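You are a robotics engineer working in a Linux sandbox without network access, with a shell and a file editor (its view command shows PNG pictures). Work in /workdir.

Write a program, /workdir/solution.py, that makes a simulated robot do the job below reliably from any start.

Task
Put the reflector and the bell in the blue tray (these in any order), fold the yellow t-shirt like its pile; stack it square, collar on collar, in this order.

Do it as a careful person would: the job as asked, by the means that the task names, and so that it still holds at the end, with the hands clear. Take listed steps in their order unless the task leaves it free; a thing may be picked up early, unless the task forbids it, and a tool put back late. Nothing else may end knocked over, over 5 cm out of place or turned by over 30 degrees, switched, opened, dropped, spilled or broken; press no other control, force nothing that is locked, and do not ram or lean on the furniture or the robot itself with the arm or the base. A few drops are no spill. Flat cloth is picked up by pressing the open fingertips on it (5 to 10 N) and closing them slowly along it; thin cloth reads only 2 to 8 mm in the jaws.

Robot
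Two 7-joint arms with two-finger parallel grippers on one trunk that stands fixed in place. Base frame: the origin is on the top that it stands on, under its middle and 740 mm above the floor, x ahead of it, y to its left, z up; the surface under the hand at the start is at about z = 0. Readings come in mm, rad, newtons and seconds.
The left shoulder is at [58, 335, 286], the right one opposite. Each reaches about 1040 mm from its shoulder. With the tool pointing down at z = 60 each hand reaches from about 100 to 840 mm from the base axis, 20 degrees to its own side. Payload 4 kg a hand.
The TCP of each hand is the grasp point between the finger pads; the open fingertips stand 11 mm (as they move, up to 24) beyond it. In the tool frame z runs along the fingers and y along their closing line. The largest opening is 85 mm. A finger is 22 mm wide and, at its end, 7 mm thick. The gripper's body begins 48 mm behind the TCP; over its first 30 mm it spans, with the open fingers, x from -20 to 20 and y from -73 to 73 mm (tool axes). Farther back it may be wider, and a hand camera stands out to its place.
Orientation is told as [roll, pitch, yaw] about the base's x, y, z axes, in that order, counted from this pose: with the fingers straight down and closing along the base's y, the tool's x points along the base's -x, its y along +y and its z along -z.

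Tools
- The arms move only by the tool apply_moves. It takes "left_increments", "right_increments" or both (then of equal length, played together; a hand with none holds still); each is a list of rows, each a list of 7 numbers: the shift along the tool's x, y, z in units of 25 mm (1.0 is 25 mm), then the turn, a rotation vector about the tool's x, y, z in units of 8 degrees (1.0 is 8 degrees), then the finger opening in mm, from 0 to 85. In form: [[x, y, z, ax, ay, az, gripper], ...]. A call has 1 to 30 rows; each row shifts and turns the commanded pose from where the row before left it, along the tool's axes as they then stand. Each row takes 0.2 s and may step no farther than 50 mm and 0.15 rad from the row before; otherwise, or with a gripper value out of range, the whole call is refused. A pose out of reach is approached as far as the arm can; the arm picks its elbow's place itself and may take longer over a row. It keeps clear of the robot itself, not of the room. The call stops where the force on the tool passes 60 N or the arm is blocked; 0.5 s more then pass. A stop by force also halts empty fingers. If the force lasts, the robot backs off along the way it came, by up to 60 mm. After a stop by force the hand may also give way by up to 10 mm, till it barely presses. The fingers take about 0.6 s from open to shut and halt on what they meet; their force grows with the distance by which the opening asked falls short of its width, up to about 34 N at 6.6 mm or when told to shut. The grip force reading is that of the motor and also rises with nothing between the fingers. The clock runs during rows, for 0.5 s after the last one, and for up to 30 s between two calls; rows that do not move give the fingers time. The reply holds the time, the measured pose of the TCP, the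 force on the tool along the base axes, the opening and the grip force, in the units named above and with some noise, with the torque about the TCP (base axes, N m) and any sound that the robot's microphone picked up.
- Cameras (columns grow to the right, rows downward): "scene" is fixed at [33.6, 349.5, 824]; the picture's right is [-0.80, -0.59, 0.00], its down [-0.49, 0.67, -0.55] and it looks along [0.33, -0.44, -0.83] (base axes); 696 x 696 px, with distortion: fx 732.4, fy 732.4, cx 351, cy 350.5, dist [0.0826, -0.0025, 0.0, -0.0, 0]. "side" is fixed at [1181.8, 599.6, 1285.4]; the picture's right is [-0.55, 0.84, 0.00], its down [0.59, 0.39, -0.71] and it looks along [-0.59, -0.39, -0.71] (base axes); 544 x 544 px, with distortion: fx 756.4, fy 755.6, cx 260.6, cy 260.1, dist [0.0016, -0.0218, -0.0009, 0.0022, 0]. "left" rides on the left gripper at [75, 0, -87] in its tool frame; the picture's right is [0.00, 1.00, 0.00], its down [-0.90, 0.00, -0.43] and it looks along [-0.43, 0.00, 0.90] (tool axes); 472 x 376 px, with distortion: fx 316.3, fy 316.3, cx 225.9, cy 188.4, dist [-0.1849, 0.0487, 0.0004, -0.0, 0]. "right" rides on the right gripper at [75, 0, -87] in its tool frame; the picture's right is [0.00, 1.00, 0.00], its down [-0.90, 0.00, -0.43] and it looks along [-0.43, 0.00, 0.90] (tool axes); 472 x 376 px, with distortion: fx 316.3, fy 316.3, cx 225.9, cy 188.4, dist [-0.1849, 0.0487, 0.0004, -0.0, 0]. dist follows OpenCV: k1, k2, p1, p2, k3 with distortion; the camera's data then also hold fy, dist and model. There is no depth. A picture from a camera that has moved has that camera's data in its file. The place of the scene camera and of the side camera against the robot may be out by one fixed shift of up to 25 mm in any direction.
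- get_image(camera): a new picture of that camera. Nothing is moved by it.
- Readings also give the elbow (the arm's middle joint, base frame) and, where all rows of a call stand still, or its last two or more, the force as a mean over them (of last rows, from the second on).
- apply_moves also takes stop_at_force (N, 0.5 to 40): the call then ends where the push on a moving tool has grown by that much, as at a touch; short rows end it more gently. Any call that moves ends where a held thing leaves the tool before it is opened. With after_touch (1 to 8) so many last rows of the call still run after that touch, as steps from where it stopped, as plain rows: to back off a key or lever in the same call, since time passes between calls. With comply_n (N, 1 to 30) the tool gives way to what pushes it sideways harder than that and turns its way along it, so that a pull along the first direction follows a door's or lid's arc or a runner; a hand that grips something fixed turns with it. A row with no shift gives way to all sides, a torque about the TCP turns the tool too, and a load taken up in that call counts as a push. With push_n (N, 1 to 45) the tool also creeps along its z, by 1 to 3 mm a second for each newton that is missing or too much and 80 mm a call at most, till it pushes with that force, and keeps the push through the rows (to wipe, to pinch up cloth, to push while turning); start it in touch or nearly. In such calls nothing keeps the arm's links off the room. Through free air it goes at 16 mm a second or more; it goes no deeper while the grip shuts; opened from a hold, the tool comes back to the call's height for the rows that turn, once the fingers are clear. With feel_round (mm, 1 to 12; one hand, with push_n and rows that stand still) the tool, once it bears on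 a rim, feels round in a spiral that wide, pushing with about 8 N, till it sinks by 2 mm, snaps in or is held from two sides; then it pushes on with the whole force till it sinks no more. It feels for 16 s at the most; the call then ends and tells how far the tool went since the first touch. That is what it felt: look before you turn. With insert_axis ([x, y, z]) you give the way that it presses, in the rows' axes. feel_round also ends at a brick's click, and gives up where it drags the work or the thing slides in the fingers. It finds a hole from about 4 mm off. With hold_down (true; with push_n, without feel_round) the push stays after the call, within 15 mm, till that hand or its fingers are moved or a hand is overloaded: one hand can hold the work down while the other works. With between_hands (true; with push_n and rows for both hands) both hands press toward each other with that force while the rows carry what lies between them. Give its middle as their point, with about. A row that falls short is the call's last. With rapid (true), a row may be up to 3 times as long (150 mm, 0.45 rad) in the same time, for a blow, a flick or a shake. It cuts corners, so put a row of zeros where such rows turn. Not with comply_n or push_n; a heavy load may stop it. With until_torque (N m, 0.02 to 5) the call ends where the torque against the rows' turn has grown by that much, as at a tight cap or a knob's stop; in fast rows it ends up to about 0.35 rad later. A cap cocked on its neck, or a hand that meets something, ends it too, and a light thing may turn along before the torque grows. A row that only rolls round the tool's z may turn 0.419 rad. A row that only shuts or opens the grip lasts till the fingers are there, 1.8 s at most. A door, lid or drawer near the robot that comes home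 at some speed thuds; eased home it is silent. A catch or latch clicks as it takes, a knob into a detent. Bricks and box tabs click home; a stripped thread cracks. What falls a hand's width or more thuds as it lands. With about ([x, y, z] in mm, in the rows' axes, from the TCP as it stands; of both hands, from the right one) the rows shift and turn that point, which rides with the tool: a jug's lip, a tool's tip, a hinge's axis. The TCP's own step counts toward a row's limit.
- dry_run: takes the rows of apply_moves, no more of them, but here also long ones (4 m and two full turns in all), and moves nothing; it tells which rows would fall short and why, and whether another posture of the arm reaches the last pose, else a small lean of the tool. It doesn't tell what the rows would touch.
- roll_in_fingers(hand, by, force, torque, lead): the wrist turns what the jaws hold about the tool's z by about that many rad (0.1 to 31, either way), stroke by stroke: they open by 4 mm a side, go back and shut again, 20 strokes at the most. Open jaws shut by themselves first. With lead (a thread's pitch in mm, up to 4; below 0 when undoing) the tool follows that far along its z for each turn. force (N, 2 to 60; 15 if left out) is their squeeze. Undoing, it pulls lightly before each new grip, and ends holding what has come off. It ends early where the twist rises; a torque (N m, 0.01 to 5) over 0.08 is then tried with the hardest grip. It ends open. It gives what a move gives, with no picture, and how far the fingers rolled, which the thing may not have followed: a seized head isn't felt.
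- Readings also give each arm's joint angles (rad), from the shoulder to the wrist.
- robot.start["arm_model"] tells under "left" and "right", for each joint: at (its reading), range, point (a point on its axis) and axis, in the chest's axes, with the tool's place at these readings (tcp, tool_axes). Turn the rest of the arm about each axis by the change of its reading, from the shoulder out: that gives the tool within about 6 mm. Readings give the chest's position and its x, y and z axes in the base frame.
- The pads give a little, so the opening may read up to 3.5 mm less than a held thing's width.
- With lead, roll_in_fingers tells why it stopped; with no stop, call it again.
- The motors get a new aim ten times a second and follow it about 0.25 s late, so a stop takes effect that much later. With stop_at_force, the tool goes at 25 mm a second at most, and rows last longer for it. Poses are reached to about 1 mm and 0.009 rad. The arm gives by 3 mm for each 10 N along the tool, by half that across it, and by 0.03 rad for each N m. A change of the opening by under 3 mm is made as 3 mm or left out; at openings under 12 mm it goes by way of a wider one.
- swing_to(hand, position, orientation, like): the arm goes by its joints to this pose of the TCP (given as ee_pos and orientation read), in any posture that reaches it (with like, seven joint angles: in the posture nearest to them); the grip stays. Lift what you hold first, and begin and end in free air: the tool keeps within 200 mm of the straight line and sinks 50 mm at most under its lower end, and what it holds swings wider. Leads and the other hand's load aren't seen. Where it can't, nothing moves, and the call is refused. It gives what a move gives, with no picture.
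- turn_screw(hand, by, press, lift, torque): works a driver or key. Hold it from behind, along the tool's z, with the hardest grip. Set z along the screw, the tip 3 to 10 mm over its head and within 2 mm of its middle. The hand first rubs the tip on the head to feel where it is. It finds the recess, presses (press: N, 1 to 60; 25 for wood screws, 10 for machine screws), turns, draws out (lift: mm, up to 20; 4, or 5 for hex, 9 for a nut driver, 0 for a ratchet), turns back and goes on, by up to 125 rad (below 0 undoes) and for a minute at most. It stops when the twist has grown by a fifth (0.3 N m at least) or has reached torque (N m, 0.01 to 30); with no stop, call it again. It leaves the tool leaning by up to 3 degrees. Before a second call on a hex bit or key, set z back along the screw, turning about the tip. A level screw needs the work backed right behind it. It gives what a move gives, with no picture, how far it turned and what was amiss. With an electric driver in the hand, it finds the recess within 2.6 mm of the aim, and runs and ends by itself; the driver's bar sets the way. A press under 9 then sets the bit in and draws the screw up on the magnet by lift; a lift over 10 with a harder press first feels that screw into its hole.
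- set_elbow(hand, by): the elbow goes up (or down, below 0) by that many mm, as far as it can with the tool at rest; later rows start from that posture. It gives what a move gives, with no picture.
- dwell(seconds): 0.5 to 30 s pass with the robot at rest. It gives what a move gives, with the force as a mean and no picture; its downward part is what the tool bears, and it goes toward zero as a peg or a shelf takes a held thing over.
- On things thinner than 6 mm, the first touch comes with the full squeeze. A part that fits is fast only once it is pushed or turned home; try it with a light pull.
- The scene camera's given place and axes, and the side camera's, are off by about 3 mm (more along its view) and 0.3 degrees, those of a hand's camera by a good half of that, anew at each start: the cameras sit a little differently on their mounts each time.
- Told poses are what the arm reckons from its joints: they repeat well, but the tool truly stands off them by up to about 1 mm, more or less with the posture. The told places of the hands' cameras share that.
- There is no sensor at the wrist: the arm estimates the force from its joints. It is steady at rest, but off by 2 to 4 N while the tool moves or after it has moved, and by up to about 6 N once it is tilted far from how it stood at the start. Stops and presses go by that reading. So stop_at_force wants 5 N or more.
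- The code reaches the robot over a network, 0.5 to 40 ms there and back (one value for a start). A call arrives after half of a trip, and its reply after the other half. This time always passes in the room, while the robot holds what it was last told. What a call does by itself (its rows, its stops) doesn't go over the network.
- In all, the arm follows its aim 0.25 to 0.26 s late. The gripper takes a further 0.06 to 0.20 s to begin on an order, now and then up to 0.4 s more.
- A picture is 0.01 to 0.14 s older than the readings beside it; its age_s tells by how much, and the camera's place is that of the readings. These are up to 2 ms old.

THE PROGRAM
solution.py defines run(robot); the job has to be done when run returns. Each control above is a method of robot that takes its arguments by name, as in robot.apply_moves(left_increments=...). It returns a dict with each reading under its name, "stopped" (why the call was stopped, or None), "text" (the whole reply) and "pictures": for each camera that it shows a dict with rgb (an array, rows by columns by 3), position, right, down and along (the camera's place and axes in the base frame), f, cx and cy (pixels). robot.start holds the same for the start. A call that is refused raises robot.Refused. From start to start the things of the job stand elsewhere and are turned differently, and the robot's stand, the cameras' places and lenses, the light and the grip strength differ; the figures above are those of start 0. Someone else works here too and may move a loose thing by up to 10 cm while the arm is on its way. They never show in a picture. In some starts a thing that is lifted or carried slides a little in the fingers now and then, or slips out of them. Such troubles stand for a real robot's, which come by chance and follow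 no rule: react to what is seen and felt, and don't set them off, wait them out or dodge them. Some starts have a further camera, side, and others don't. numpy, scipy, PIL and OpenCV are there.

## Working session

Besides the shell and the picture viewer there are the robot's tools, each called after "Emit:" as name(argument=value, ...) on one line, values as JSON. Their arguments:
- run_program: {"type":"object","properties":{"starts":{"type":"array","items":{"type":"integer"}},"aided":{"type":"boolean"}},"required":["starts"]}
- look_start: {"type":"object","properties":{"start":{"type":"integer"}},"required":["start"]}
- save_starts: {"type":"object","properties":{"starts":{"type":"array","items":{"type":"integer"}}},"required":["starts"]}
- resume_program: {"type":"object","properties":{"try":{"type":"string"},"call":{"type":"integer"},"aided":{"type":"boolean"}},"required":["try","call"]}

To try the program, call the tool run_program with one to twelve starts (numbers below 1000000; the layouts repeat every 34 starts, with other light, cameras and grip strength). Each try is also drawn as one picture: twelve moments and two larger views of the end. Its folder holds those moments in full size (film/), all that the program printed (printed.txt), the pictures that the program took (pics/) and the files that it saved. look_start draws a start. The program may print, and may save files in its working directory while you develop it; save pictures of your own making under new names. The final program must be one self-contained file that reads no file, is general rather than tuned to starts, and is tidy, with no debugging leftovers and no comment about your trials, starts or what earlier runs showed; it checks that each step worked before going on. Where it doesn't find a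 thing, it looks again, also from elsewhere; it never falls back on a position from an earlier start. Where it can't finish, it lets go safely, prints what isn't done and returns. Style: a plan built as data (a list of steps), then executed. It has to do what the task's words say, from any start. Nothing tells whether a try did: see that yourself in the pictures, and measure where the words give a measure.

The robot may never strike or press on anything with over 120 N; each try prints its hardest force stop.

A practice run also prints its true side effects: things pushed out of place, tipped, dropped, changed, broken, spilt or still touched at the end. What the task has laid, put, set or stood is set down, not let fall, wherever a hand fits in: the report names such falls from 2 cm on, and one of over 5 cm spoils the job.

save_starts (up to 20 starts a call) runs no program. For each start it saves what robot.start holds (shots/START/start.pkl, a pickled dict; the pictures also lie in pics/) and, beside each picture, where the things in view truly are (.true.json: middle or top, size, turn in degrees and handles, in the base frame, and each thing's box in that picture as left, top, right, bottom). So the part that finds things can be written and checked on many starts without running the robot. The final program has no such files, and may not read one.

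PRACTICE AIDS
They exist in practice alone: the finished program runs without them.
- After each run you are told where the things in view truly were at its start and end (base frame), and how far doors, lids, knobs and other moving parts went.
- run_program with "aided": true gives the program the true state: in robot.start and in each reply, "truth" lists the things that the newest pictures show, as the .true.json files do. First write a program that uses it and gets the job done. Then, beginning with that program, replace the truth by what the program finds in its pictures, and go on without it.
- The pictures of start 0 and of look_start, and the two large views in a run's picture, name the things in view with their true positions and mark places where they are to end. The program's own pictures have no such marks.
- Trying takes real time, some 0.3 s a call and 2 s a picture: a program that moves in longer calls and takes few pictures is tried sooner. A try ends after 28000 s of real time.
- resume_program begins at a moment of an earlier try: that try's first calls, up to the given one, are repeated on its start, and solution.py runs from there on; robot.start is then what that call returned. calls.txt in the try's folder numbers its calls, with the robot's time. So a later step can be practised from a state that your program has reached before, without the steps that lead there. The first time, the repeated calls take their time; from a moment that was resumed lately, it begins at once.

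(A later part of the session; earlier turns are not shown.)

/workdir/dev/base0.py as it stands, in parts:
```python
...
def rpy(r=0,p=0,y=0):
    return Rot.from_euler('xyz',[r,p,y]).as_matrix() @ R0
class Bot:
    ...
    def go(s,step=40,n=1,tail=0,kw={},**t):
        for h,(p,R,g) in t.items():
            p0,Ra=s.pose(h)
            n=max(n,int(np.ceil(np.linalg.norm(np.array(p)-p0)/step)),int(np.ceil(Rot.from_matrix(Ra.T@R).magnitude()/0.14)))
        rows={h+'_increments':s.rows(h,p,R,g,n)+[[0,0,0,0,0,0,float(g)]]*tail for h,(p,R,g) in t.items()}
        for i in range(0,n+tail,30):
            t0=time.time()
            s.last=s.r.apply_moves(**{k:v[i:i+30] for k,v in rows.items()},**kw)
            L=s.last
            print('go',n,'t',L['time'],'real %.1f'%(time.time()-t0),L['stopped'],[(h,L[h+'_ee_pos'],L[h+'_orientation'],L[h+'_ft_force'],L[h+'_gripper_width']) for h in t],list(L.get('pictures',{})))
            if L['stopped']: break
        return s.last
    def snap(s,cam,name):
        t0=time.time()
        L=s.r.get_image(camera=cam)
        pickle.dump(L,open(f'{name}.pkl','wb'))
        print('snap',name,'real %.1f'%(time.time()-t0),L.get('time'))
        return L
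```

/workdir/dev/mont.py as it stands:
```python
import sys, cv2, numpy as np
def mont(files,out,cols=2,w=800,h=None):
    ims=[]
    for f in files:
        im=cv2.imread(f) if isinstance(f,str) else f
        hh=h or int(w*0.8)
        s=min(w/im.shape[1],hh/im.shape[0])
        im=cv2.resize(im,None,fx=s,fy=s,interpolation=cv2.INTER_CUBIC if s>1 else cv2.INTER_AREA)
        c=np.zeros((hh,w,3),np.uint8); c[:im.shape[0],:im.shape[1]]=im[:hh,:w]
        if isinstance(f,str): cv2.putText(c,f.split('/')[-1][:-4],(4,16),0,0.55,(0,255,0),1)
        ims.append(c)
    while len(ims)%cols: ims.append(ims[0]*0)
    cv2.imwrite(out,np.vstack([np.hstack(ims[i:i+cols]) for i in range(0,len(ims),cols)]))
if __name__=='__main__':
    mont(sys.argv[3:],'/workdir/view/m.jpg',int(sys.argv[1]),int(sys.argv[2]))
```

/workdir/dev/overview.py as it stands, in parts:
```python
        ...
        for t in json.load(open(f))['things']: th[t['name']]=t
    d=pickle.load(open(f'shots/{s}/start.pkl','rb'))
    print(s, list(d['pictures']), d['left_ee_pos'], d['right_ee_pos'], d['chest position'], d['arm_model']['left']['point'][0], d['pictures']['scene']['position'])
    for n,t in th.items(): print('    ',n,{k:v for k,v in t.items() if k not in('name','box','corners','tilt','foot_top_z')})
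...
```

View /workdir/view/m.jpg

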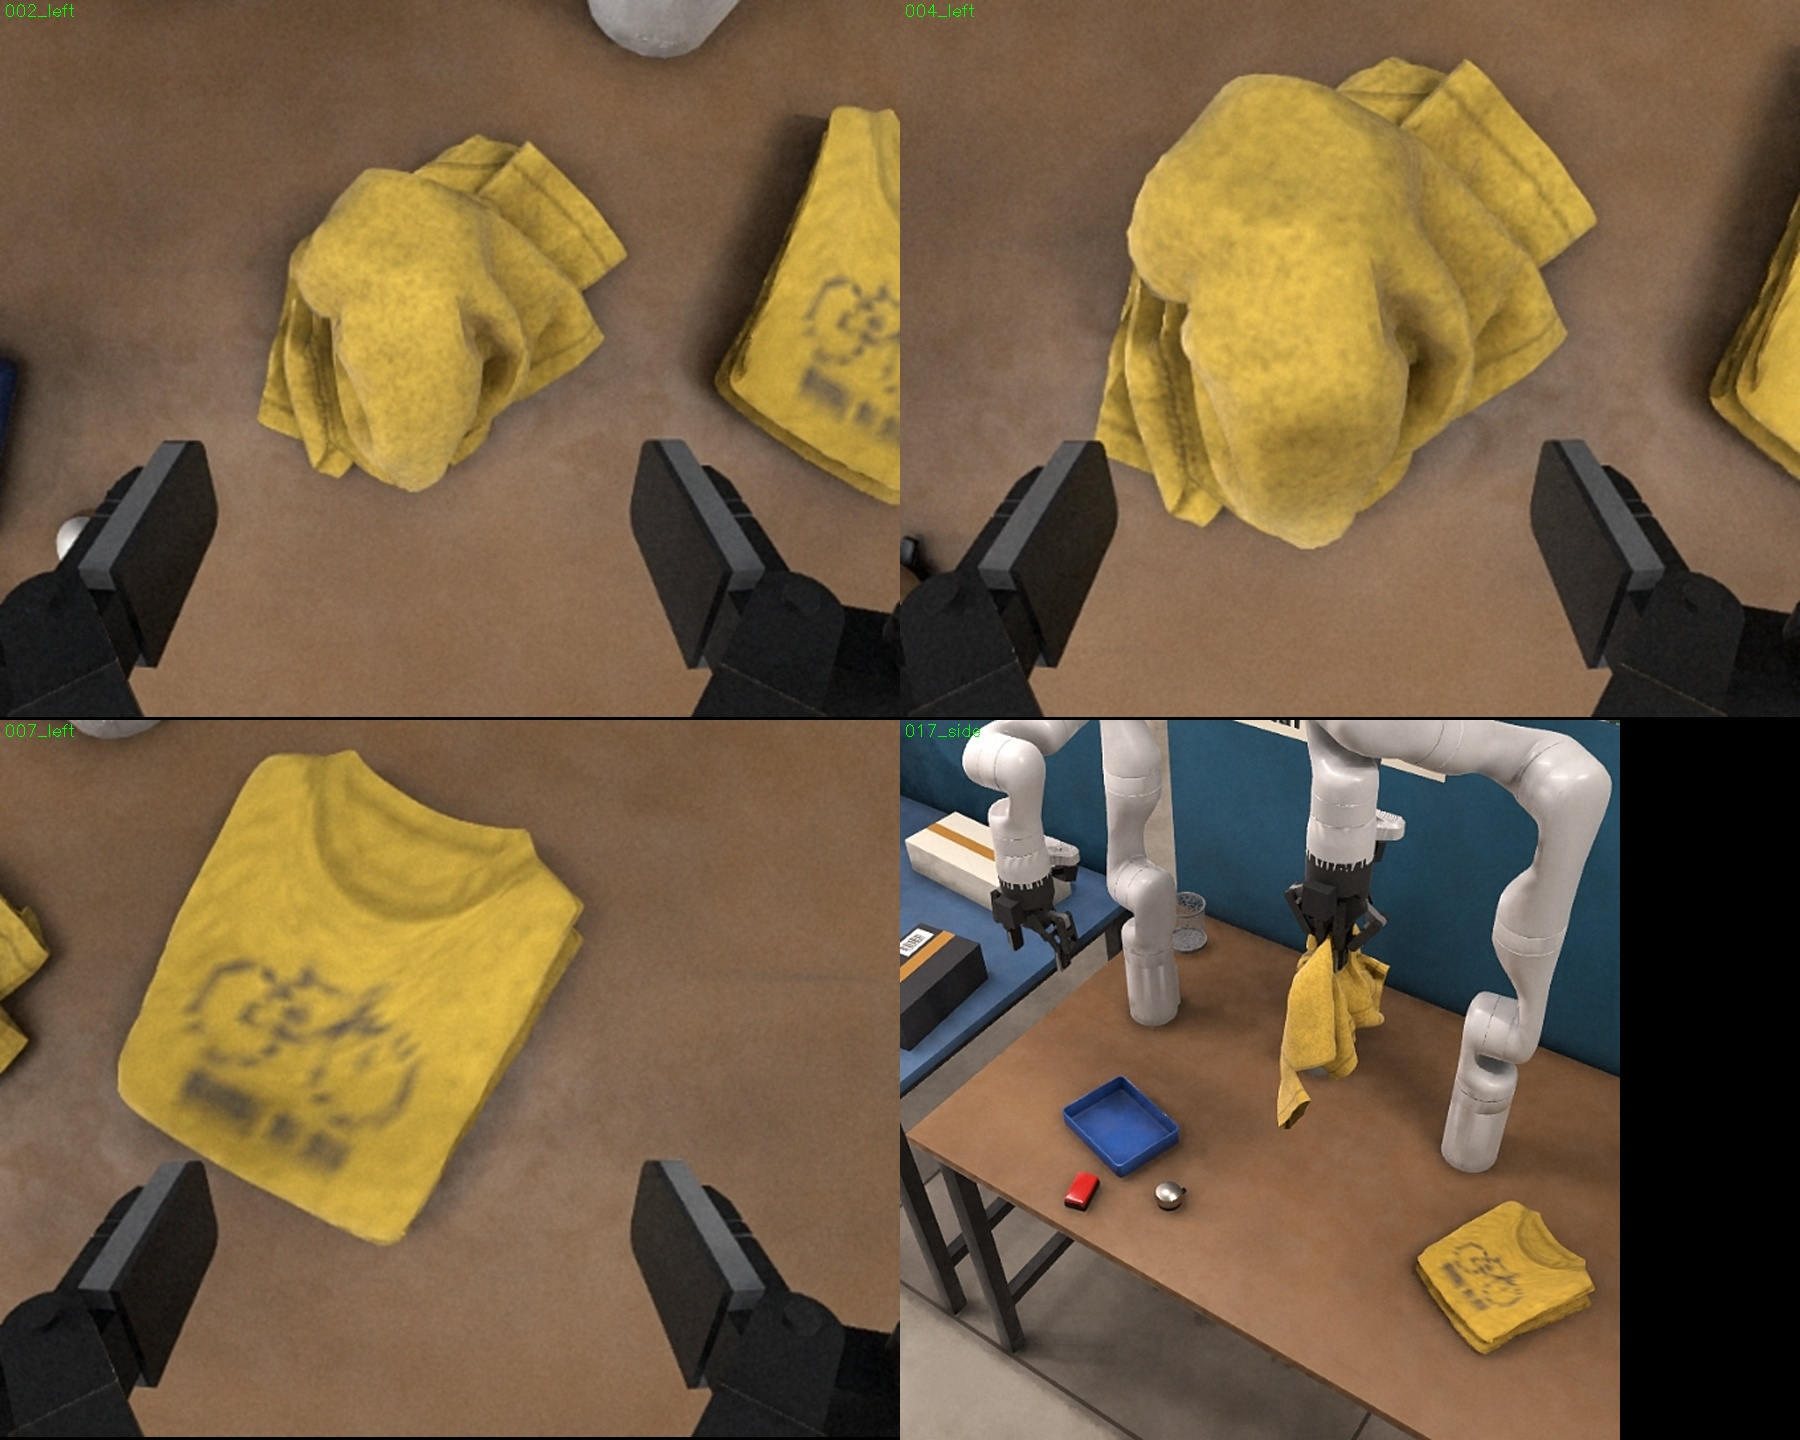

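```bash
cd /workdir; cat > dev/maps.py <<'E'
import pickle, numpy as np, cv2
def project(c,P):
    d=P-np.array(c['position']); z=d@np.array(c['along']); x=d@np.array(c['right'])/z; y=d@np.array(c['down'])/z
    k1,k2,p1,p2,k3=c['dist']; r=x*x+y*y; k=1+k1*r+k2*r*r+k3*r**3
    u=c['f']*(x*k+2*p1*x*y+p2*(r+2*x*x))+c['cx']; v=c['fy']*(y*k+p1*(r+2*y*y)+2*p2*x*y)+c['cy']
    bad=(z<1)|(r>1.6)
    return np.where(bad,-1,u),np.where(bad,-1,v)
def ortho(c,xr=(-100,900),yr=(-900,900),res=4,z=0):
    X,Y=np.meshgrid(np.arange(*xr,res),np.arange(*yr,res),indexing='ij')
    u,v=project(c,np.stack([X,Y,X*0+z],-1).astype(float))
    im=cv2.remap(c['rgb'][...,::-1],u.astype('f4'),v.astype('f4'),cv2.INTER_CUBIC)
    return im,(u>=0)&(v>=0)&(u<c['rgb'].shape[1]-1)&(v<c['rgb'].shape[0]-1)
if __name__=='__main__':
  ims=[]
  for s in range(34):
    d=pickle.load(open(f'shots/{s}/start.pkl','rb'))
    out=None
    for cam in ['side','scene','right','left']:
        im,ok=ortho(d['pictures'][cam],res=4.5)
        h=cv2.cvtColor(im,cv2.COLOR_BGR2HSV)
        good=ok&(h[...,1]>70)&(h[...,2]>50)
        if out is None: out=im*0; have=ok&False; any_=ok&False
        out[ok&~any_]=im[ok&~any_]; any_|=ok
        out[good&~have]=im[good&~have]; have|=good
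    for x in range(0,900,200): cv2.line(out,(0,int((x+100)/4.5)),(400,int((x+100)/4.5)),(255,255,255),1)
    for y in range(-800,900,200): cv2.line(out,(int((y+900)/4.5),0),(int((y+900)/4.5),400),(255,255,255) if y else (0,255,0),1)
    cv2.putText(out,str(s),(5,25),0,0.9,(0,255,0),2); ims.append(out)
  ims+=[out*0]
  cv2.imwrite('view/m.jpg',np.vstack([np.hstack(ims[i:i+5]) for i in range(0,35,5)]))
E
python3 dev/maps.py
cat > dev/e2.py <<'E'
def run(robot):
    b=Bot(robot)
    T={t['name']:t for t in robot.start['truth']}['yellow t-shirt']
    A=np.array(T['own_corners'][2][:2]); B=np.array(T['own_corners'][3][:2]); C=np.array(T['centre'][:2])
    a=np.arctan2(*(A-B)[::-1])-np.pi/2
    u=(A-B)/np.linalg.norm(A-B)
    A=A+u*2; B=B-u*10
    RL=rpy(0,0,a+np.pi/2); RR=rpy(0,0,a-np.pi/2)
    def pinch(h,P,R):
        b.go(**{h:([*P,150],R,40)})
        b.go(**{h:([*P,34],R,40)})
        b.go(kw=dict(stop_at_force=6),step=5,**{h:([*P,10],R,40)})
        rows=[[0,0,0,0,0,0,g] for g in (32,24,16,8,0,0)]
        b.last=robot.apply_moves(**{h+'_increments':rows},push_n=7)
        print(b.last['text'])
    pinch('left',A,RL)
    b.snap('left','p1')
    b.go(left=([*(A+u*40),60],RL,0))
    pinch('right',B,RR)
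    b.snap('right','p2')
    b.go(left=([330,C[1]+150,250],rpy(0,0,np.pi/2),0),right=([330,C[1]-150,250],rpy(0,0,-np.pi/2),0))
    b.go(left=([380,C[1]+200,480],rpy(0,0,np.pi/2),0),right=([380,C[1]-200,480],rpy(0,0,-np.pi/2),0))
    b.snap('scene','h1'); print(b.snap('side','h2')['truth'])
E
cat dev/base0.py dev/e2.py > solution.py
```

```text
(no output)
```

Emit:
run_program(starts=[0,22], aided=true)

```text
start 0: the program ran to its end; ended at 25 s after 15 calls; force stops 0; side effects: club tee is still touched; picture: runs/004_start0/film.png
truly, at the start (base frame, mm): reflector middle [486.0, -156.0, 12.0], turned 15.0 degrees; club tray top [343.0, -188.0, 4.0], turned -16.0 degrees; bell middle [414.0, -30.0, 18.0], turned 163.0 degrees; yellow t-shirt middle [275.0, 180.0, 32.0], its own corners (two of the hem, then the upper outer ends) [[363.0, 180.0, 2.0], [289.0, 175.0, 2.0], [238.0, 282.0, 1.0], [326.0, 99.0, 1.0]], the middle of its top edge [190.0, 211.0, 2.0], 21% lying open; blue tray middle [343.0, -188.0, 18.0], turned -16.0 degrees
truly, at the end (base frame, mm): reflector middle [486.0, -156.0, 12.0], turned 15.0 degrees; club tray top [343.0, -188.0, 4.0], turned -16.0 degrees; bell middle [414.0, -30.0, 18.0], turned 163.0 degrees; yellow t-shirt middle [387.0, 4.0, 260.0], its own corners (two of the hem, then the upper outer ends) [[323.0, -16.0, 203.0], [451.0, -9.0, 47.0], [403.0, -1.0, 64.0], [379.0, -8.0, 460.0]], the middle of its top edge [312.0, 17.0, 264.0], 13% lying open
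 -0.7, -1.9], 0.0)] []
go 9 t 11.6 real 3.6 None [('right', [330.5, 90.7, 150.3], [-0.003, -0.002, -1.127], [1.1, 0.9, 1.8], 40.5)] []
go 3 t 12.7 real 4.0 None [('right', [330.4, 89.8, 33.4], [0.0, 0.002, -1.117], [-1.0, -0.2, 1.3], 40.5)] []
go 5 t 14.0 real 10.6 stopped in row 4 (right hand): the force on the tool changed by as much as was asked; the commanded pose now lies on the row's line, as far along as the tool got [('right', [330.4, 90.4, 27.1], [0.003, 0.003, -1.117], [-0.2, 0.8, 2.3], 40.5)] []
time: 21.3
left_ee_pos: [239.1, 283.5, 116.7]
left_orientation: [0.005, -0.004, 2.017]
left_ft_force: [0.4, -0.5, -2.0]
left_mean force: [0.35, -0.42, -1.95]
left_torque: [0.04, -0.11, 0.23]
left_gripper_width: 0.0
left_grasp_force: 27.8
left_joint angles: [-0.862, 0.562, -1.527, 2.534, 0.846, 0.787, -0.209]
left_elbow: [194.1, 504.0, 645.1]
right_ee_pos: [331.5, 91.2, 28.0]
right_orientation: [0.011, 0.008, -1.122]
right_ft_force: [-0.6, 0.9, 6.9]
right_mean force: [0.02, 1.23, 7.09]
right_torque: [0.0, -0.36, -0.01]
right_gripper_width: 6.5
right_grasp_force: 3.3
right_joint angles: [0.923, 0.798, -0.113, 1.667, 0.127, 0.672, 0.918]
right_elbow: [245.8, -93.9, 580.0]
right joints allow a turn about the tool's z of: [4.887, -2.967]
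chest position: [-0.0, 0.1, 285.6]
chest axes: [[1.0, 0.0, 0.0001], [0.0, 1.0, 0.0], [-0.0001, 0.0, 1.0]]
snap p2 real 1.9 None
go 6 t 23.1 real 20.9 None [('left', [330.1, 329.6, 250.0], [-0.002, 0.002, 1.572], [-1.1, -1.4, -1.6], 0.0), ('right', [329.4, 29.8, 246.9], [-0.005, -0.007, -1.571], [0.5, 3.2, -0.5], 3.5)] []
go 7 t 25.0 real 17.6 None [('left', [380.0, 380.0, 480.7], [0.0, 0.003, 1.571], [0.5, -1.7, -0.8], 0.0), ('right', [380.0, -18.9, 480.5], [-0.002, -0.002, -1.569], [0.5, 1.6, -1.4], 3.5)] []
snap h1 real 1.7 None
snap h2 real 1.5 None
[{'name': 'reflector', 'centre': [486.0, -156.0, 12.0], 'size': [62.0, 38.0, 24.0], 'yaw': 15.0, 'tilt': 0, 'foot_top_z': [0.0, 24.0]}, {'name': 'club tray', 'top': [343.0, -188.0, 4.0], 'size': [124.0, 164.0], 'yaw': -16.0}, {'name': 'bell', 'centre': [414.0, -30.0, 18.0], 'size': [56.0, 44.0, 35.0], 'yaw': 163.0, 'tilt': 0, 'foot_top_z': [0.0, 35.0]}, {'name': 'yellow t-shirt', 'centre': [387.0, 4.0, 260.0], 'corners': [[305.0, 46.0, 217.0], [384.0, -95.0, 175.0], [462.0, -45.0, 96.0], [396.0, 102.0, 130.0]], 'top_z': 470.0, 'own_corners': [[323.0, -16.0, 203.0], [451.0, -9.0, 47.0], [404.0, 0.0, 64.0], [379.0, -8.0, 460.0]], 'lies_open': 0.13, 'neck': [312.0, 17.0, 264.0]}]

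start 22: the program ran to its end; ended at 24 s after 15 calls; force stops 0; side effects: club tee is still touched; picture: runs/004_start22/film.png
truly, at the start (base frame, mm): reflector middle [280.0, -264.0, 12.0], turned 57.0 degrees; club tray top [325.0, -130.0, 4.0], turned -96.0 degrees; bell middle [470.0, -128.0, 18.0], turned 7.0 degrees; yellow t-shirt middle [339.0, 267.0, 32.0], its own corners (two of the hem, then the upper outer ends) [[428.0, 266.0, 2.0], [354.0, 262.0, 2.0], [304.0, 370.0, 1.0], [390.0, 186.0, 1.0]], the middle of its top edge [255.0, 299.0, 2.0], 22% lying open; blue tray middle [325.0, -130.0, 18.0], turned -96.0 degrees
truly, at the end (base frame, mm): reflector middle [280.0, -264.0, 12.0], turned 57.0 degrees; club tray top [325.0, -130.0, 4.0], turned -96.0 degrees; bell middle [470.0, -128.0, 18.0], turned 7.0 degrees; yellow t-shirt middle [382.0, 244.0, 357.0], its own corners (two of the hem, then the upper outer ends) [[390.0, 83.0, 181.0], [381.0, 382.0, 169.0], [380.0, 459.0, 454.0], [378.0, 77.0, 453.0]], the middle of its top edge [368.0, 258.0, 331.0], 17% lying open
0.5, -0.7], 3.1)] []
go 13 t 13.4 real 27.4 None [('right', [394.9, 176.6, 150.8], [-0.002, 0.0, -1.133], [0.4, 0.4, 1.1], 40.7)] []
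go 3 t 15.2 real 18.5 None [('right', [394.7, 177.0, 34.2], [0.005, -0.002, -1.133], [0.5, 1.9, 0.7], 40.7)] []
go 5 t 16.6 real 19.9 stopped in row 4 (right hand): the force on the tool changed by as much as was asked; the commanded pose now lies on the row's line, as far along as the tool got [('right', [394.5, 178.7, 27.1], [0.004, 0.004, -1.133], [0.3, -0.1, 2.8], 40.7)] []
time: 19.3
left_ee_pos: [287.1, 407.7, 58.4]
left_orientation: [0.0, -0.007, 2.007]
left_ft_force: [0.7, -0.2, -0.5]
left_mean force: [0.45, -0.27, -0.54]
left_torque: [0.12, -0.06, 0.06]
left_gripper_width: 3.1
left_grasp_force: 24.2
left_joint angles: [-0.405, 0.407, -0.098, 2.492, 0.182, 0.25, 1.274]
left_elbow: [209.8, 399.9, 673.0]
right_ee_pos: [395.5, 178.2, 27.9]
right_orientation: [0.005, 0.004, -1.14]
right_ft_force: [1.0, 0.8, 7.8]
right_mean force: [1.36, 0.86, 7.79]
right_torque: [0.05, 0.12, -0.05]
right_gripper_width: 3.6
right_grasp_force: 25.6
right_joint angles: [0.693, 1.091, -0.658, 1.185, 0.668, 1.07, 0.607]
right_elbow: [350.1, -98.0, 484.1]
right joints allow a turn about the tool's z of: [4.538, -2.618]
chest position: [-0.1, -0.1, 285.9]
chest axes: [[1.0, 0.0, 0.0001], [0.0, 1.0, 0.0], [-0.0001, 0.0, 1.0]]
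snap p2 real 2.2 None
go 6 t 21.1 real 20.4 None [('left', [330.1, 417.0, 249.7], [0.003, 0.004, 1.572], [1.8, 0.9, 0.4], 3.1), ('right', [329.5, 116.8, 247.8], [-0.003, -0.009, -1.562], [-0.4, 0.9, -0.3], 3.6)] []
go 7 t 23.6 real 23.8 None [('left', [379.8, 466.6, 480.2], [0.003, 0.004, 1.572], [0.4, 0.5, -0.1], 3.1), ('right', [378.6, 67.7, 473.3], [-0.002, 0.002, -1.572], [-0.8, 2.5, 0.9], 3.6)] []
snap h1 real 1.7 None
snap h2 real 1.3 None
[{'name': 'reflector', 'centre': [280.0, -264.0, 12.0], 'size': [62.0, 38.0, 24.0], 'yaw': 57.0, 'tilt': 0, 'foot_top_z': [0.0, 24.0]}, {'name': 'club tray', 'top': [325.0, -130.0, 4.0], 'size': [124.0, 164.0], 'yaw': -96.0}, {'name': 'bell', 'centre': [470.0, -128.0, 18.0], 'size': [56.0, 44.0, 35.0], 'yaw': 7.0, 'tilt': 0, 'foot_top_z': [0.0, 35.0]}, {'name': 'yellow t-shirt', 'centre': [382.0, 244.0, 357.0], 'corners': [[378.0, 57.0, 454.0], [378.0, 57.0, 454.0], [380.0, 476.0, 457.0], [370.0, 470.0, 448.0]], 'top_z': 473.0, 'own_corners': [[390.0, 83.0, 181.0], [381.0, 382.0, 169.0], [380.0, 459.0, 454.0], [378.0, 77.0, 453.0]], 'lies_open': 0.17, 'neck': [368.0, 258.0, 331.0]}]
```

View /workdir/view/m.jpg

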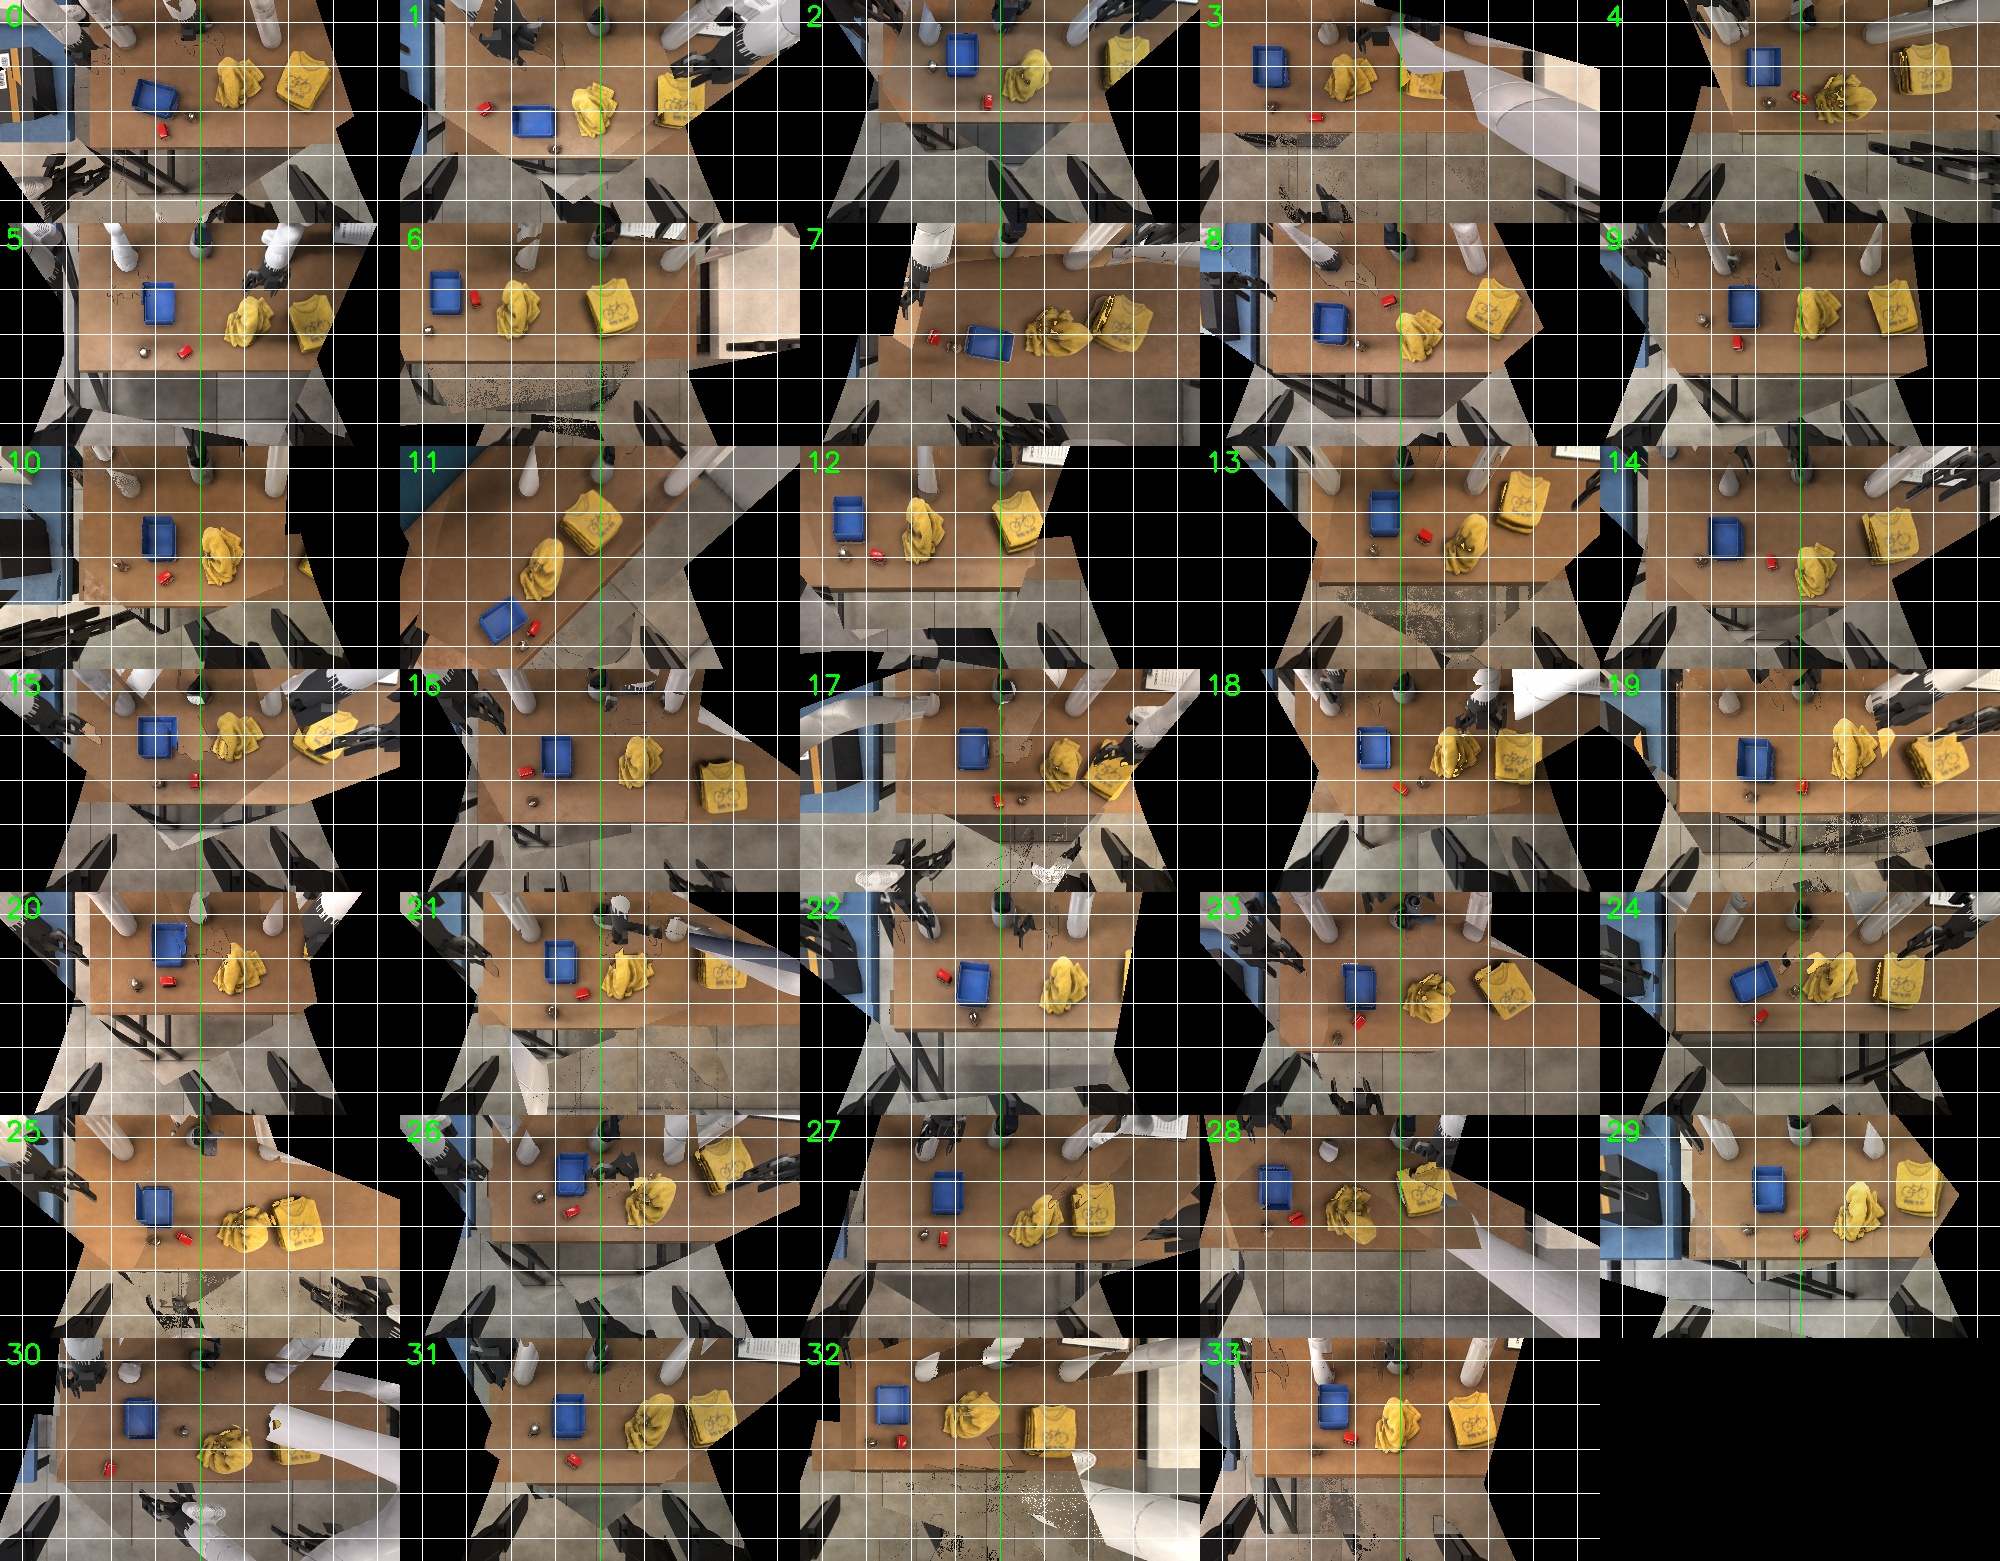

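```bash
cd /workdir; R=runs/004_start22; ls -l --time-style=full-iso $R/pics/*.png runs/004_start0/pics/*.png | cut -c25-; grep -E "^(go|time|snap)" $R/printed.txt | cut -c1-150; python3 dev/mont.py 2 800 $(ls $R/pics/*.png | tail -4)
```

```text
 270479 1970-01-01 00:00:00.000000000 +0000 runs/004_start0/pics/000_left.png
 220679 1970-01-01 00:00:00.000000000 +0000 runs/004_start0/pics/000_right.png
 750639 1970-01-01 00:00:00.000000000 +0000 runs/004_start0/pics/000_scene.png
 439712 1970-01-01 00:00:00.000000000 +0000 runs/004_start0/pics/000_side.png
 271191 1970-01-01 00:00:00.000000000 +0000 runs/004_start0/pics/006_left.png
 211737 1970-01-01 00:00:00.000000000 +0000 runs/004_start0/pics/014_right.png
 724970 1970-01-01 00:00:00.000000000 +0000 runs/004_start0/pics/017_scene.png
 438065 1970-01-01 00:00:00.000000000 +0000 runs/004_start0/pics/018_side.png
 242348 1970-01-01 00:00:00.000000000 +0000 runs/004_start22/pics/000_left.png
 255776 1970-01-01 00:00:00.000000000 +0000 runs/004_start22/pics/000_right.png
 593889 1970-01-01 00:00:00.000000000 +0000 runs/004_start22/pics/000_scene.png
 411612 1970-01-01 00:00:00.000000000 +0000 runs/004_start22/pics/000_side.png
 235724 1970-01-01 00:00:00.000000000 +0000 runs/004_start22/pics/006_left.png
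 260259 1970-01-01 00:00:00.000000000 +0000 runs/004_start22/pics/014_right.png
 586114 1970-01-01 00:00:00.000000000 +0000 runs/004_start22/pics/017_scene.png
 409349 1970-01-01 00:00:00.000000000 +0000 runs/004_start22/pics/018_side.png
go 15 t 3.5 real 3.3 None [('left', [304.0, 372.3, 150.4], [0.003, 0.003, 2.014], [0.9, 1.5, 0.1], 40.3)] []
go 3 t 4.6 real 2.8 None [('left', [302.6, 372.3, 34.2], [0.004, 0.0, 2.002], [0.9, 0.6, 1.5], 40.3)] []
go 5 t 5.9 real 8.1 stopped in row 4 (left hand): the force on the tool changed by as much as was asked; the commanded pose now lies on the row's line
time: 8.6
snap p1 real 0.9 None
go 2 t 9.5 real 6.6 None [('left', [287.3, 408.1, 58.7], [0.0, -0.005, 2.007], [0.4, 0.5, -0.7], 3.1)] []
go 13 t 13.4 real 27.4 None [('right', [394.9, 176.6, 150.8], [-0.002, 0.0, -1.133], [0.4, 0.4, 1.1], 40.7)] []
go 3 t 15.2 real 18.5 None [('right', [394.7, 177.0, 34.2], [0.005, -0.002, -1.133], [0.5, 1.9, 0.7], 40.7)] []
go 5 t 16.6 real 19.9 stopped in row 4 (right hand): the force on the tool changed by as much as was asked; the commanded pose now lies on the row's l
time: 19.3
snap p2 real 2.2 None
go 6 t 21.1 real 20.4 None [('left', [330.1, 417.0, 249.7], [0.003, 0.004, 1.572], [1.8, 0.9, 0.4], 3.1), ('right', [329.5, 116.8, 247.8], [-0.003, -0
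go 7 t 23.6 real 23.8 None [('left', [379.8, 466.6, 480.2], [0.003, 0.004, 1.572], [0.4, 0.5, -0.1], 3.1), ('right', [378.6, 67.7, 473.3], [-0.002, 0.
snap h1 real 1.7 None
snap h2 real 1.3 None
```

View /workdir/view/m.jpg

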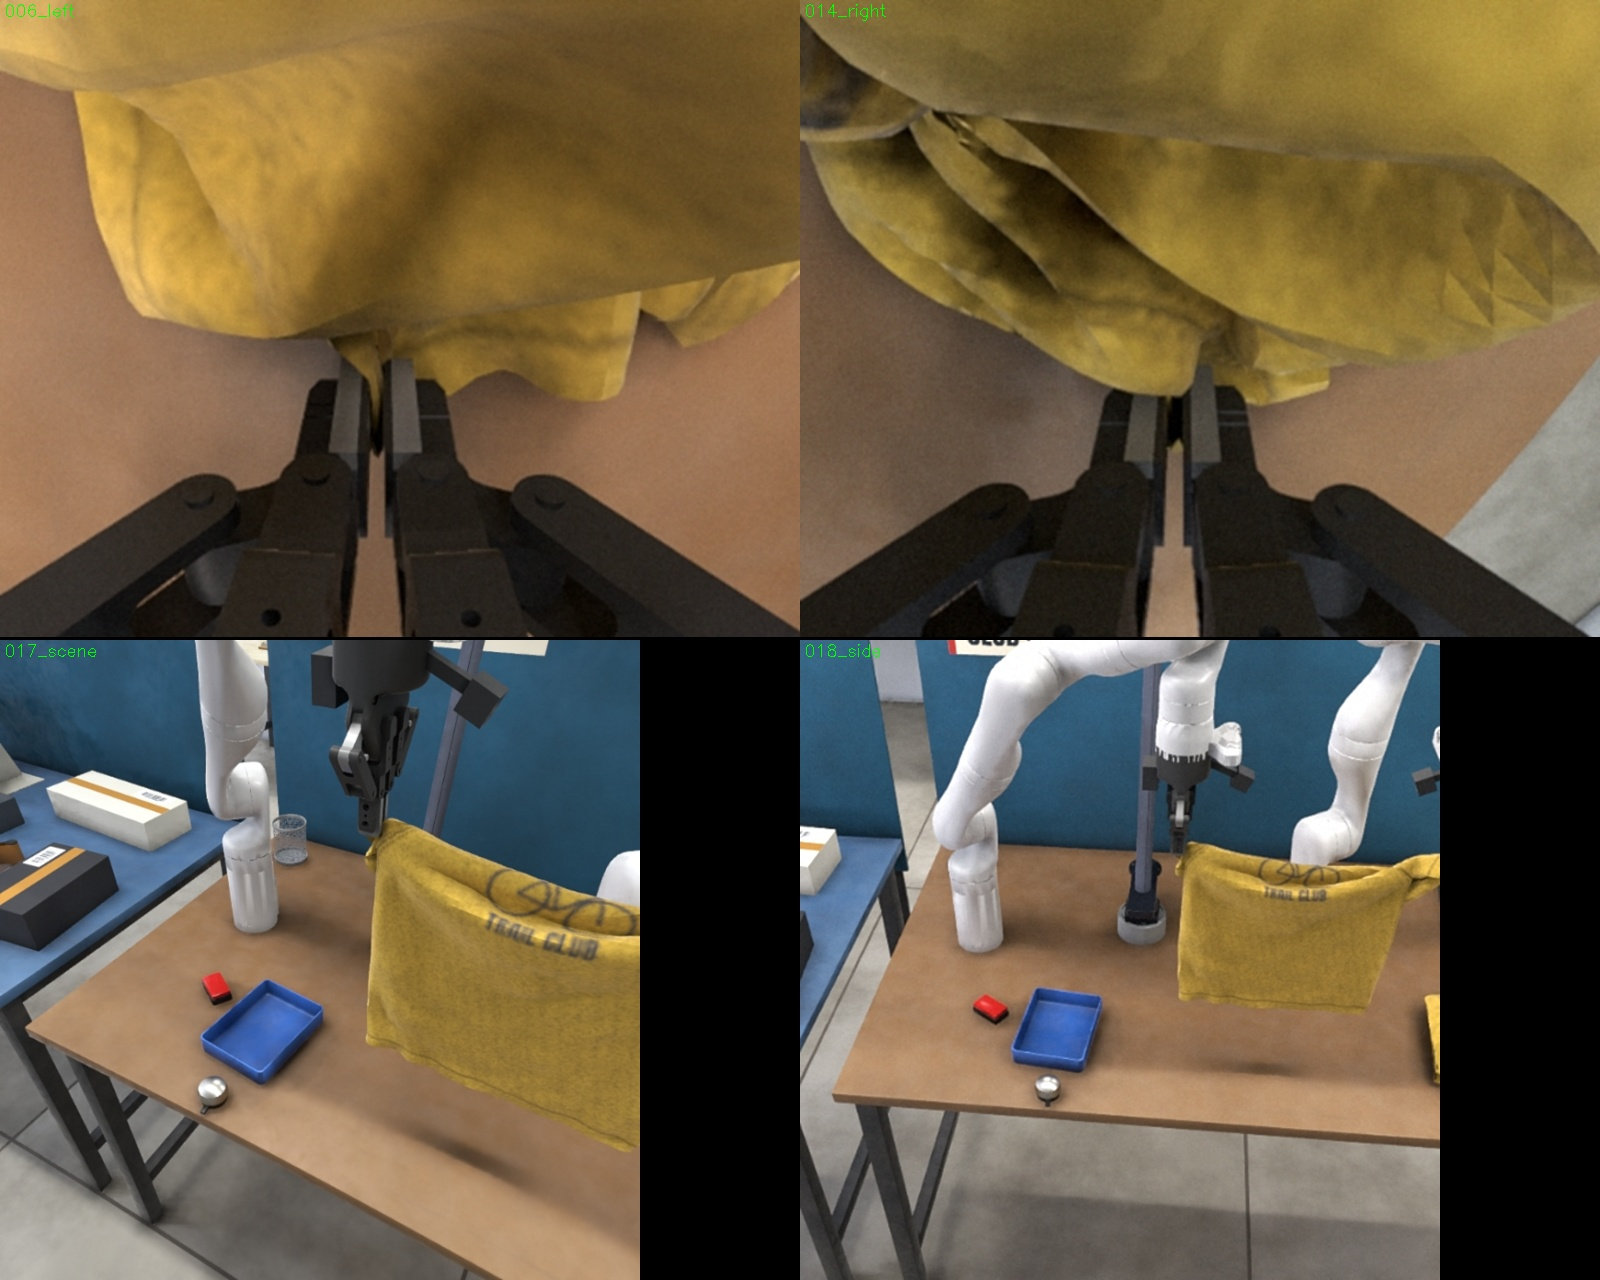

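```bash
cd /workdir; cat > dev/base1.py <<'E'
import time, pickle, os
import numpy as np, cv2
from scipy.spatial.transform import Rotation as Rot
R0 = np.diag([-1.0, 1.0, -1.0])
def rpy(r=0,p=0,y=0):
    return Rot.from_euler('xyz',[r,p,y]).as_matrix() @ R0
def tool(yaw,pitch=0): return rpy(0,np.radians(pitch),np.radians(yaw))
class Bot:
    def __init__(s, robot):
        s.r=robot; s.last=robot.start; s.t0=time.time(); print('wall',s.t0)
    def pose(s,h):
        return np.array(s.last[h+'_ee_pos']), rpy(*s.last[h+'_orientation'])
    def path(s,ways,tag='',**kw):
        """ways: list of dict(left=(p,R,g), right=..., step=, n=)"""
        hands=[h for h in ('left','right') if any(h in w for w in ways)]
        cur={h:(*s.pose(h),min(85,s.last[h+'_gripper_width'])) for h in hands}
        rows={h:[] for h in hands}
        for w in ways:
            n=w.get('n',1); step=w.get('step',45)
            for h in hands:
                if h in w:
                    p,R,g=w[h]
                    n=max(n,int(np.ceil(np.linalg.norm(np.array(p)-cur[h][0])/step)),int(np.ceil(Rot.from_matrix(cur[h][1].T@R).magnitude()/0.145)))
            for h in hands:
                p0,Rc,g0=cur[h]; p,R,g=w.get(h,cur[h]); p=np.array(p,float)
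                rv=Rot.from_matrix(Rc.T@R).as_rotvec()/n
                for i in range(n):
                    gi=g0+(g-g0)*(i+1)/n if w.get('ramp') else g
                    rows[h].append([*map(float,Rc.T@(p-p0)/n/25),*map(float,np.degrees(rv)/8),float(gi)])
                    Rc=Rc@Rot.from_rotvec(rv).as_matrix()
                cur[h]=(p,R,g)
        N=len(rows[hands[0]])
        for i in range(0,N,30):
            t0=time.time(); ts=s.last['time']
            L=s.last=s.r.apply_moves(**{h+'_increments':v[i:i+30] for h,v in rows.items()},**kw)
            print(tag,N,'rows t %.1f (+%.1f)'%(L['time'],L['time']-ts),'real %.1f'%(time.time()-t0),L['stopped'],[(h[0],L[h+'_ee_pos'],L[h+'_ft_force'],L[h+'_gripper_width']) for h in hands])
            if L['stopped']: break
        return L
    def snap(s,cam):
        return s.r.get_image(camera=cam)
    def shirt(s,cams=('left','scene','side')):
        out=None
        for c in cams:
            for t in s.snap(c).get('truth',[]):
                if t['name']=='yellow t-shirt': out=t
        print(out); return out
E
cat > dev/e3.py <<'E'
def run(robot):
    b=Bot(robot)
    T={t['name']:t for t in robot.start['truth']}['yellow t-shirt']
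    A=np.array(T['own_corners'][2][:2]); B=np.array(T['own_corners'][3][:2]); C=np.array(T['centre'][:2])
    a=np.degrees(np.arctan2(*(A-B)[::-1]))-90
    u=(A-B)/np.linalg.norm(A-B)
    A=A+u*2; B=B-u*10
    def W(pl,pr,z,RL,RR,g,**k): return dict(left=([*pl,z],RL,g),right=([*pr,z],RR,g),**k)
    def pinch(A,B,RL,RR,g=36):
        b.path([W(A,B,140,RL,RR,g)],'over')
        b.path([W(A,B,40,RL,RR,g),W(A,B,25.5,RL,RR,g,n=2),W(A,B,25.5,RL,RR,g)],'down')
        b.path([W(A,B,26,RL,RR,0,n=5,ramp=True),W(A,B,26,RL,RR,0)],'shut')
    RL=tool(a+90,15); RR=tool(a-90,15)
    RL=tool(a+90,-12); RR=tool(a-90,-12)
    pinch(A,B,RL,RR)
    yc=60
    L9,R9=tool(90),tool(-90)
    b.path([W(A+u*20,B-u*20,120,RL,RR,0),W((480,yc+160),(480,yc-160),250,L9,R9,0),W((560,yc+200),(560,yc-200),330,L9,R9,0)],'lift')
    b.shirt(('scene','side'))
    b.path([W((540,yc+200),(540,yc-200),270,L9,R9,0),W((280,yc+200),(280,yc-200),40,L9,R9,0),W((260,yc+200),(260,yc-200),30,L9,R9,0),W((260,yc+200),(260,yc-200),30,L9,R9,40,n=2),W((260,yc+210),(260,yc-210),120,L9,R9,40)],'lay')
    b.path([dict(left=([330,yc+60,400],tool(0,10),85),right=([300,-330,300],tool(-90),85))],'look')
    T=b.shirt()
    H=sorted([np.array(p[:2]) for p in T['own_corners'][:2]],key=lambda p:-p[1])
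    b.path([dict(left=([400,yc+160,250],L9,36))],'aside')
    pinch(H[0],H[1],L9,R9)
    w=np.linalg.norm(H[0]-H[1])/2-8
    def V(x,z,p=0,g=0,**k): return W((x,yc+w),(x,yc-w),z,tool(90),tool(-90),g,**k)
    b.path([W(H[0],H[1],60,L9,R9,0),V(420,250),V(380,470),],'lift2')
    b.shirt(('scene','side'))
    def V(x,z,p=0,g=0,**k):
        tl=Rot.from_euler('y',p,degrees=True).as_matrix()
        return W((x,yc+w),(x,yc-w),z,tl@tool(90),tl@tool(-90),g,**k)
    b.path([V(560,470,-20),V(600,420,-20),V(400,220,0),V(250,80,10),V(170,34,18),V(170,34,18,40,n=2),V(200,130,18,40)],'lay2')
    b.path([dict(left=([330,yc+60,400],tool(0,10),85),right=([300,-330,300],tool(-90),85))],'look')
    b.shirt()
    b.path([dict(left=([450,yc,330],tool(0,25),85))],'look'); b.snap('left')
    print('wall',time.time())
E
cat dev/base1.py dev/e3.py > solution.py
```

```text
(no output)
```

Emit:
run_program(starts=[14], aided=true)

```text
start 14: the program ran to its end; ended at 39 s after 25 calls; force stops 1, the hardest at 82 N; side effects: none; picture: runs/005_start14/film.png
truly, at the start (base frame, mm): reflector middle [413.0, -133.0, 12.0], turned 10.0 degrees; club tray top [315.0, -335.0, 4.0], turned 90.0 degrees; bell middle [407.0, -455.0, 18.0], turned -19.0 degrees; yellow t-shirt middle [456.0, 58.0, 32.0], its own corners (two of the hem, then the upper outer ends) [[535.0, 97.0, 2.0], [471.0, 60.0, 2.0], [378.0, 134.0, 1.0], [537.0, 8.0, 1.0]], the middle of its top edge [366.0, 49.0, 2.0], 21% lying open; blue tray middle [315.0, -335.0, 18.0], turned 90.0 degrees
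truly, at the end (base frame, mm): reflector middle [413.0, -133.0, 12.0], turned 10.0 degrees; club tray top [315.0, -335.0, 4.0], turned 90.0 degrees; bell middle [407.0, -455.0, 18.0], turned -19.0 degrees; yellow t-shirt middle [517.0, -95.0, 28.0], its own corners (two of the hem, then the upper outer ends) [[535.0, -25.0, 2.0], [417.0, -77.0, 6.0], [565.0, -143.0, 1.0], [607.0, -24.0, -12.0]], the middle of its top edge [574.0, -105.0, 2.0], 22% lying open; blue tray middle [315.0, -335.0, 18.0], turned 90.0 degrees
.2, -0.4], 85.3)]
{'name': 'yellow t-shirt', 'centre': [456.0, 58.0, 32.0], 'corners': [[346.0, 40.0, 2.0], [560.0, -7.0, 3.0], [556.0, 95.0, 10.0], [372.0, 151.0, 11.0]], 'top_z': 110.0, 'own_corners': [[535.0, 97.0, 2.0], [471.0, 60.0, 2.0], [378.0, 134.0, 1.0], [537.0, 8.0, 1.0]], 'lies_open': 0.21, 'neck': [366.0, 49.0, 2.0]}
aside 11 rows t 17.3 (+2.8) real 2.2 None [('l', [400.2, 219.5, 249.5], [-0.9, -0.5, -1.2], 35.7)]
over 11 rows t 22.6 (+5.3) real 4.3 None [('l', [541.6, 114.2, 140.8], [0.5, 41.5, -1.4], 35.7), ('r', [466.1, 12.6, 152.0], [-1.7, -41.1, 0.6], 36.4)]
down 6 rows t 23.4 (+0.8) real 2.0 stopped in row 2 (left hand): the force on the tool passed its limit at 82 N (the readings are from after the stop) (hand on the other arm); the commanded pose is now the measured one [('l', [536.9, 91.8, 150.1], [-3.7, -3.6, -2.3], 35.7), ('r', [465.9, 12.2, 165.3], [-1.1, -0.8, 3.9], 36.4)]
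shut 6 rows t 24.8 (+1.4) real 9.2 stopped in row 5 (left hand): the arm was blocked (hand on the other arm); the commanded pose is now the measured one [('l', [545.7, 126.3, 69.1], [-0.9, 0.8, -1.0], 0.0), ('r', [473.2, 18.2, 80.4], [-0.5, -0.7, 1.8], 2.0)]
lift2 12 rows t 25.7 (+0.9) real 10.3 None [('l', [545.2, 125.6, 64.1], [8.6, 49.8, -0.2], 0.0), ('r', [471.1, 28.0, 75.3], [-11.3, -49.9, -0.2], 2.0)]
{'name': 'yellow t-shirt', 'centre': [457.0, 58.0, 28.0], 'corners': [[345.0, 41.0, 2.0], [560.0, -7.0, 3.0], [565.0, 89.0, 3.0], [371.0, 149.0, 12.0]], 'top_z': 97.0, 'own_corners': [[535.0, 97.0, 2.0], [471.0, 64.0, 1.0], [378.0, 134.0, 1.0], [537.0, 8.0, 1.0]], 'lies_open': 0.21, 'neck': [365.0, 49.0, 2.0]}
lay2 32 rows t 34.7 (+9.0) real 91.0 stopped in row 13 (right hand): the arm was blocked (hand on the other arm); the commanded pose is now the measured one [('l', [578.4, 95.0, 428.8], [2.4, -2.1, -2.4], 0.0), ('r', [559.4, -35.0, 461.8], [0.2, -3.5, -0.3], 2.0)]
look 11 rows t 37.6 (+2.9) real 31.2 None [('l', [332.3, 121.0, 389.5], [0.0, 0.5, -0.6], 85.3), ('r', [297.7, -328.5, 301.0], [1.5, -1.0, 1.0], 85.3)]
{'name': 'yellow t-shirt', 'centre': [517.0, -95.0, 28.0], 'corners': [[440.0, -152.0, 30.0], [582.0, -175.0, 8.0], [631.0, -32.0, -24.0], [434.0, -17.0, 7.0]], 'top_z': 105.0, 'own_corners': [[535.0, -25.0, 2.0], [417.0, -77.0, 6.0], [565.0, -143.0, 1.0], [607.0, -24.0, -12.0]], 'lies_open': 0.22, 'neck': [574.0, -105.0, 2.0]}
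look 4 rows t 39.0 (+1.4) real 1.8 None [('l', [449.9, 59.4, 330.3], [-1.9, 1.4, 0.7], 85.3)]
wall 1798400033.2809496
```

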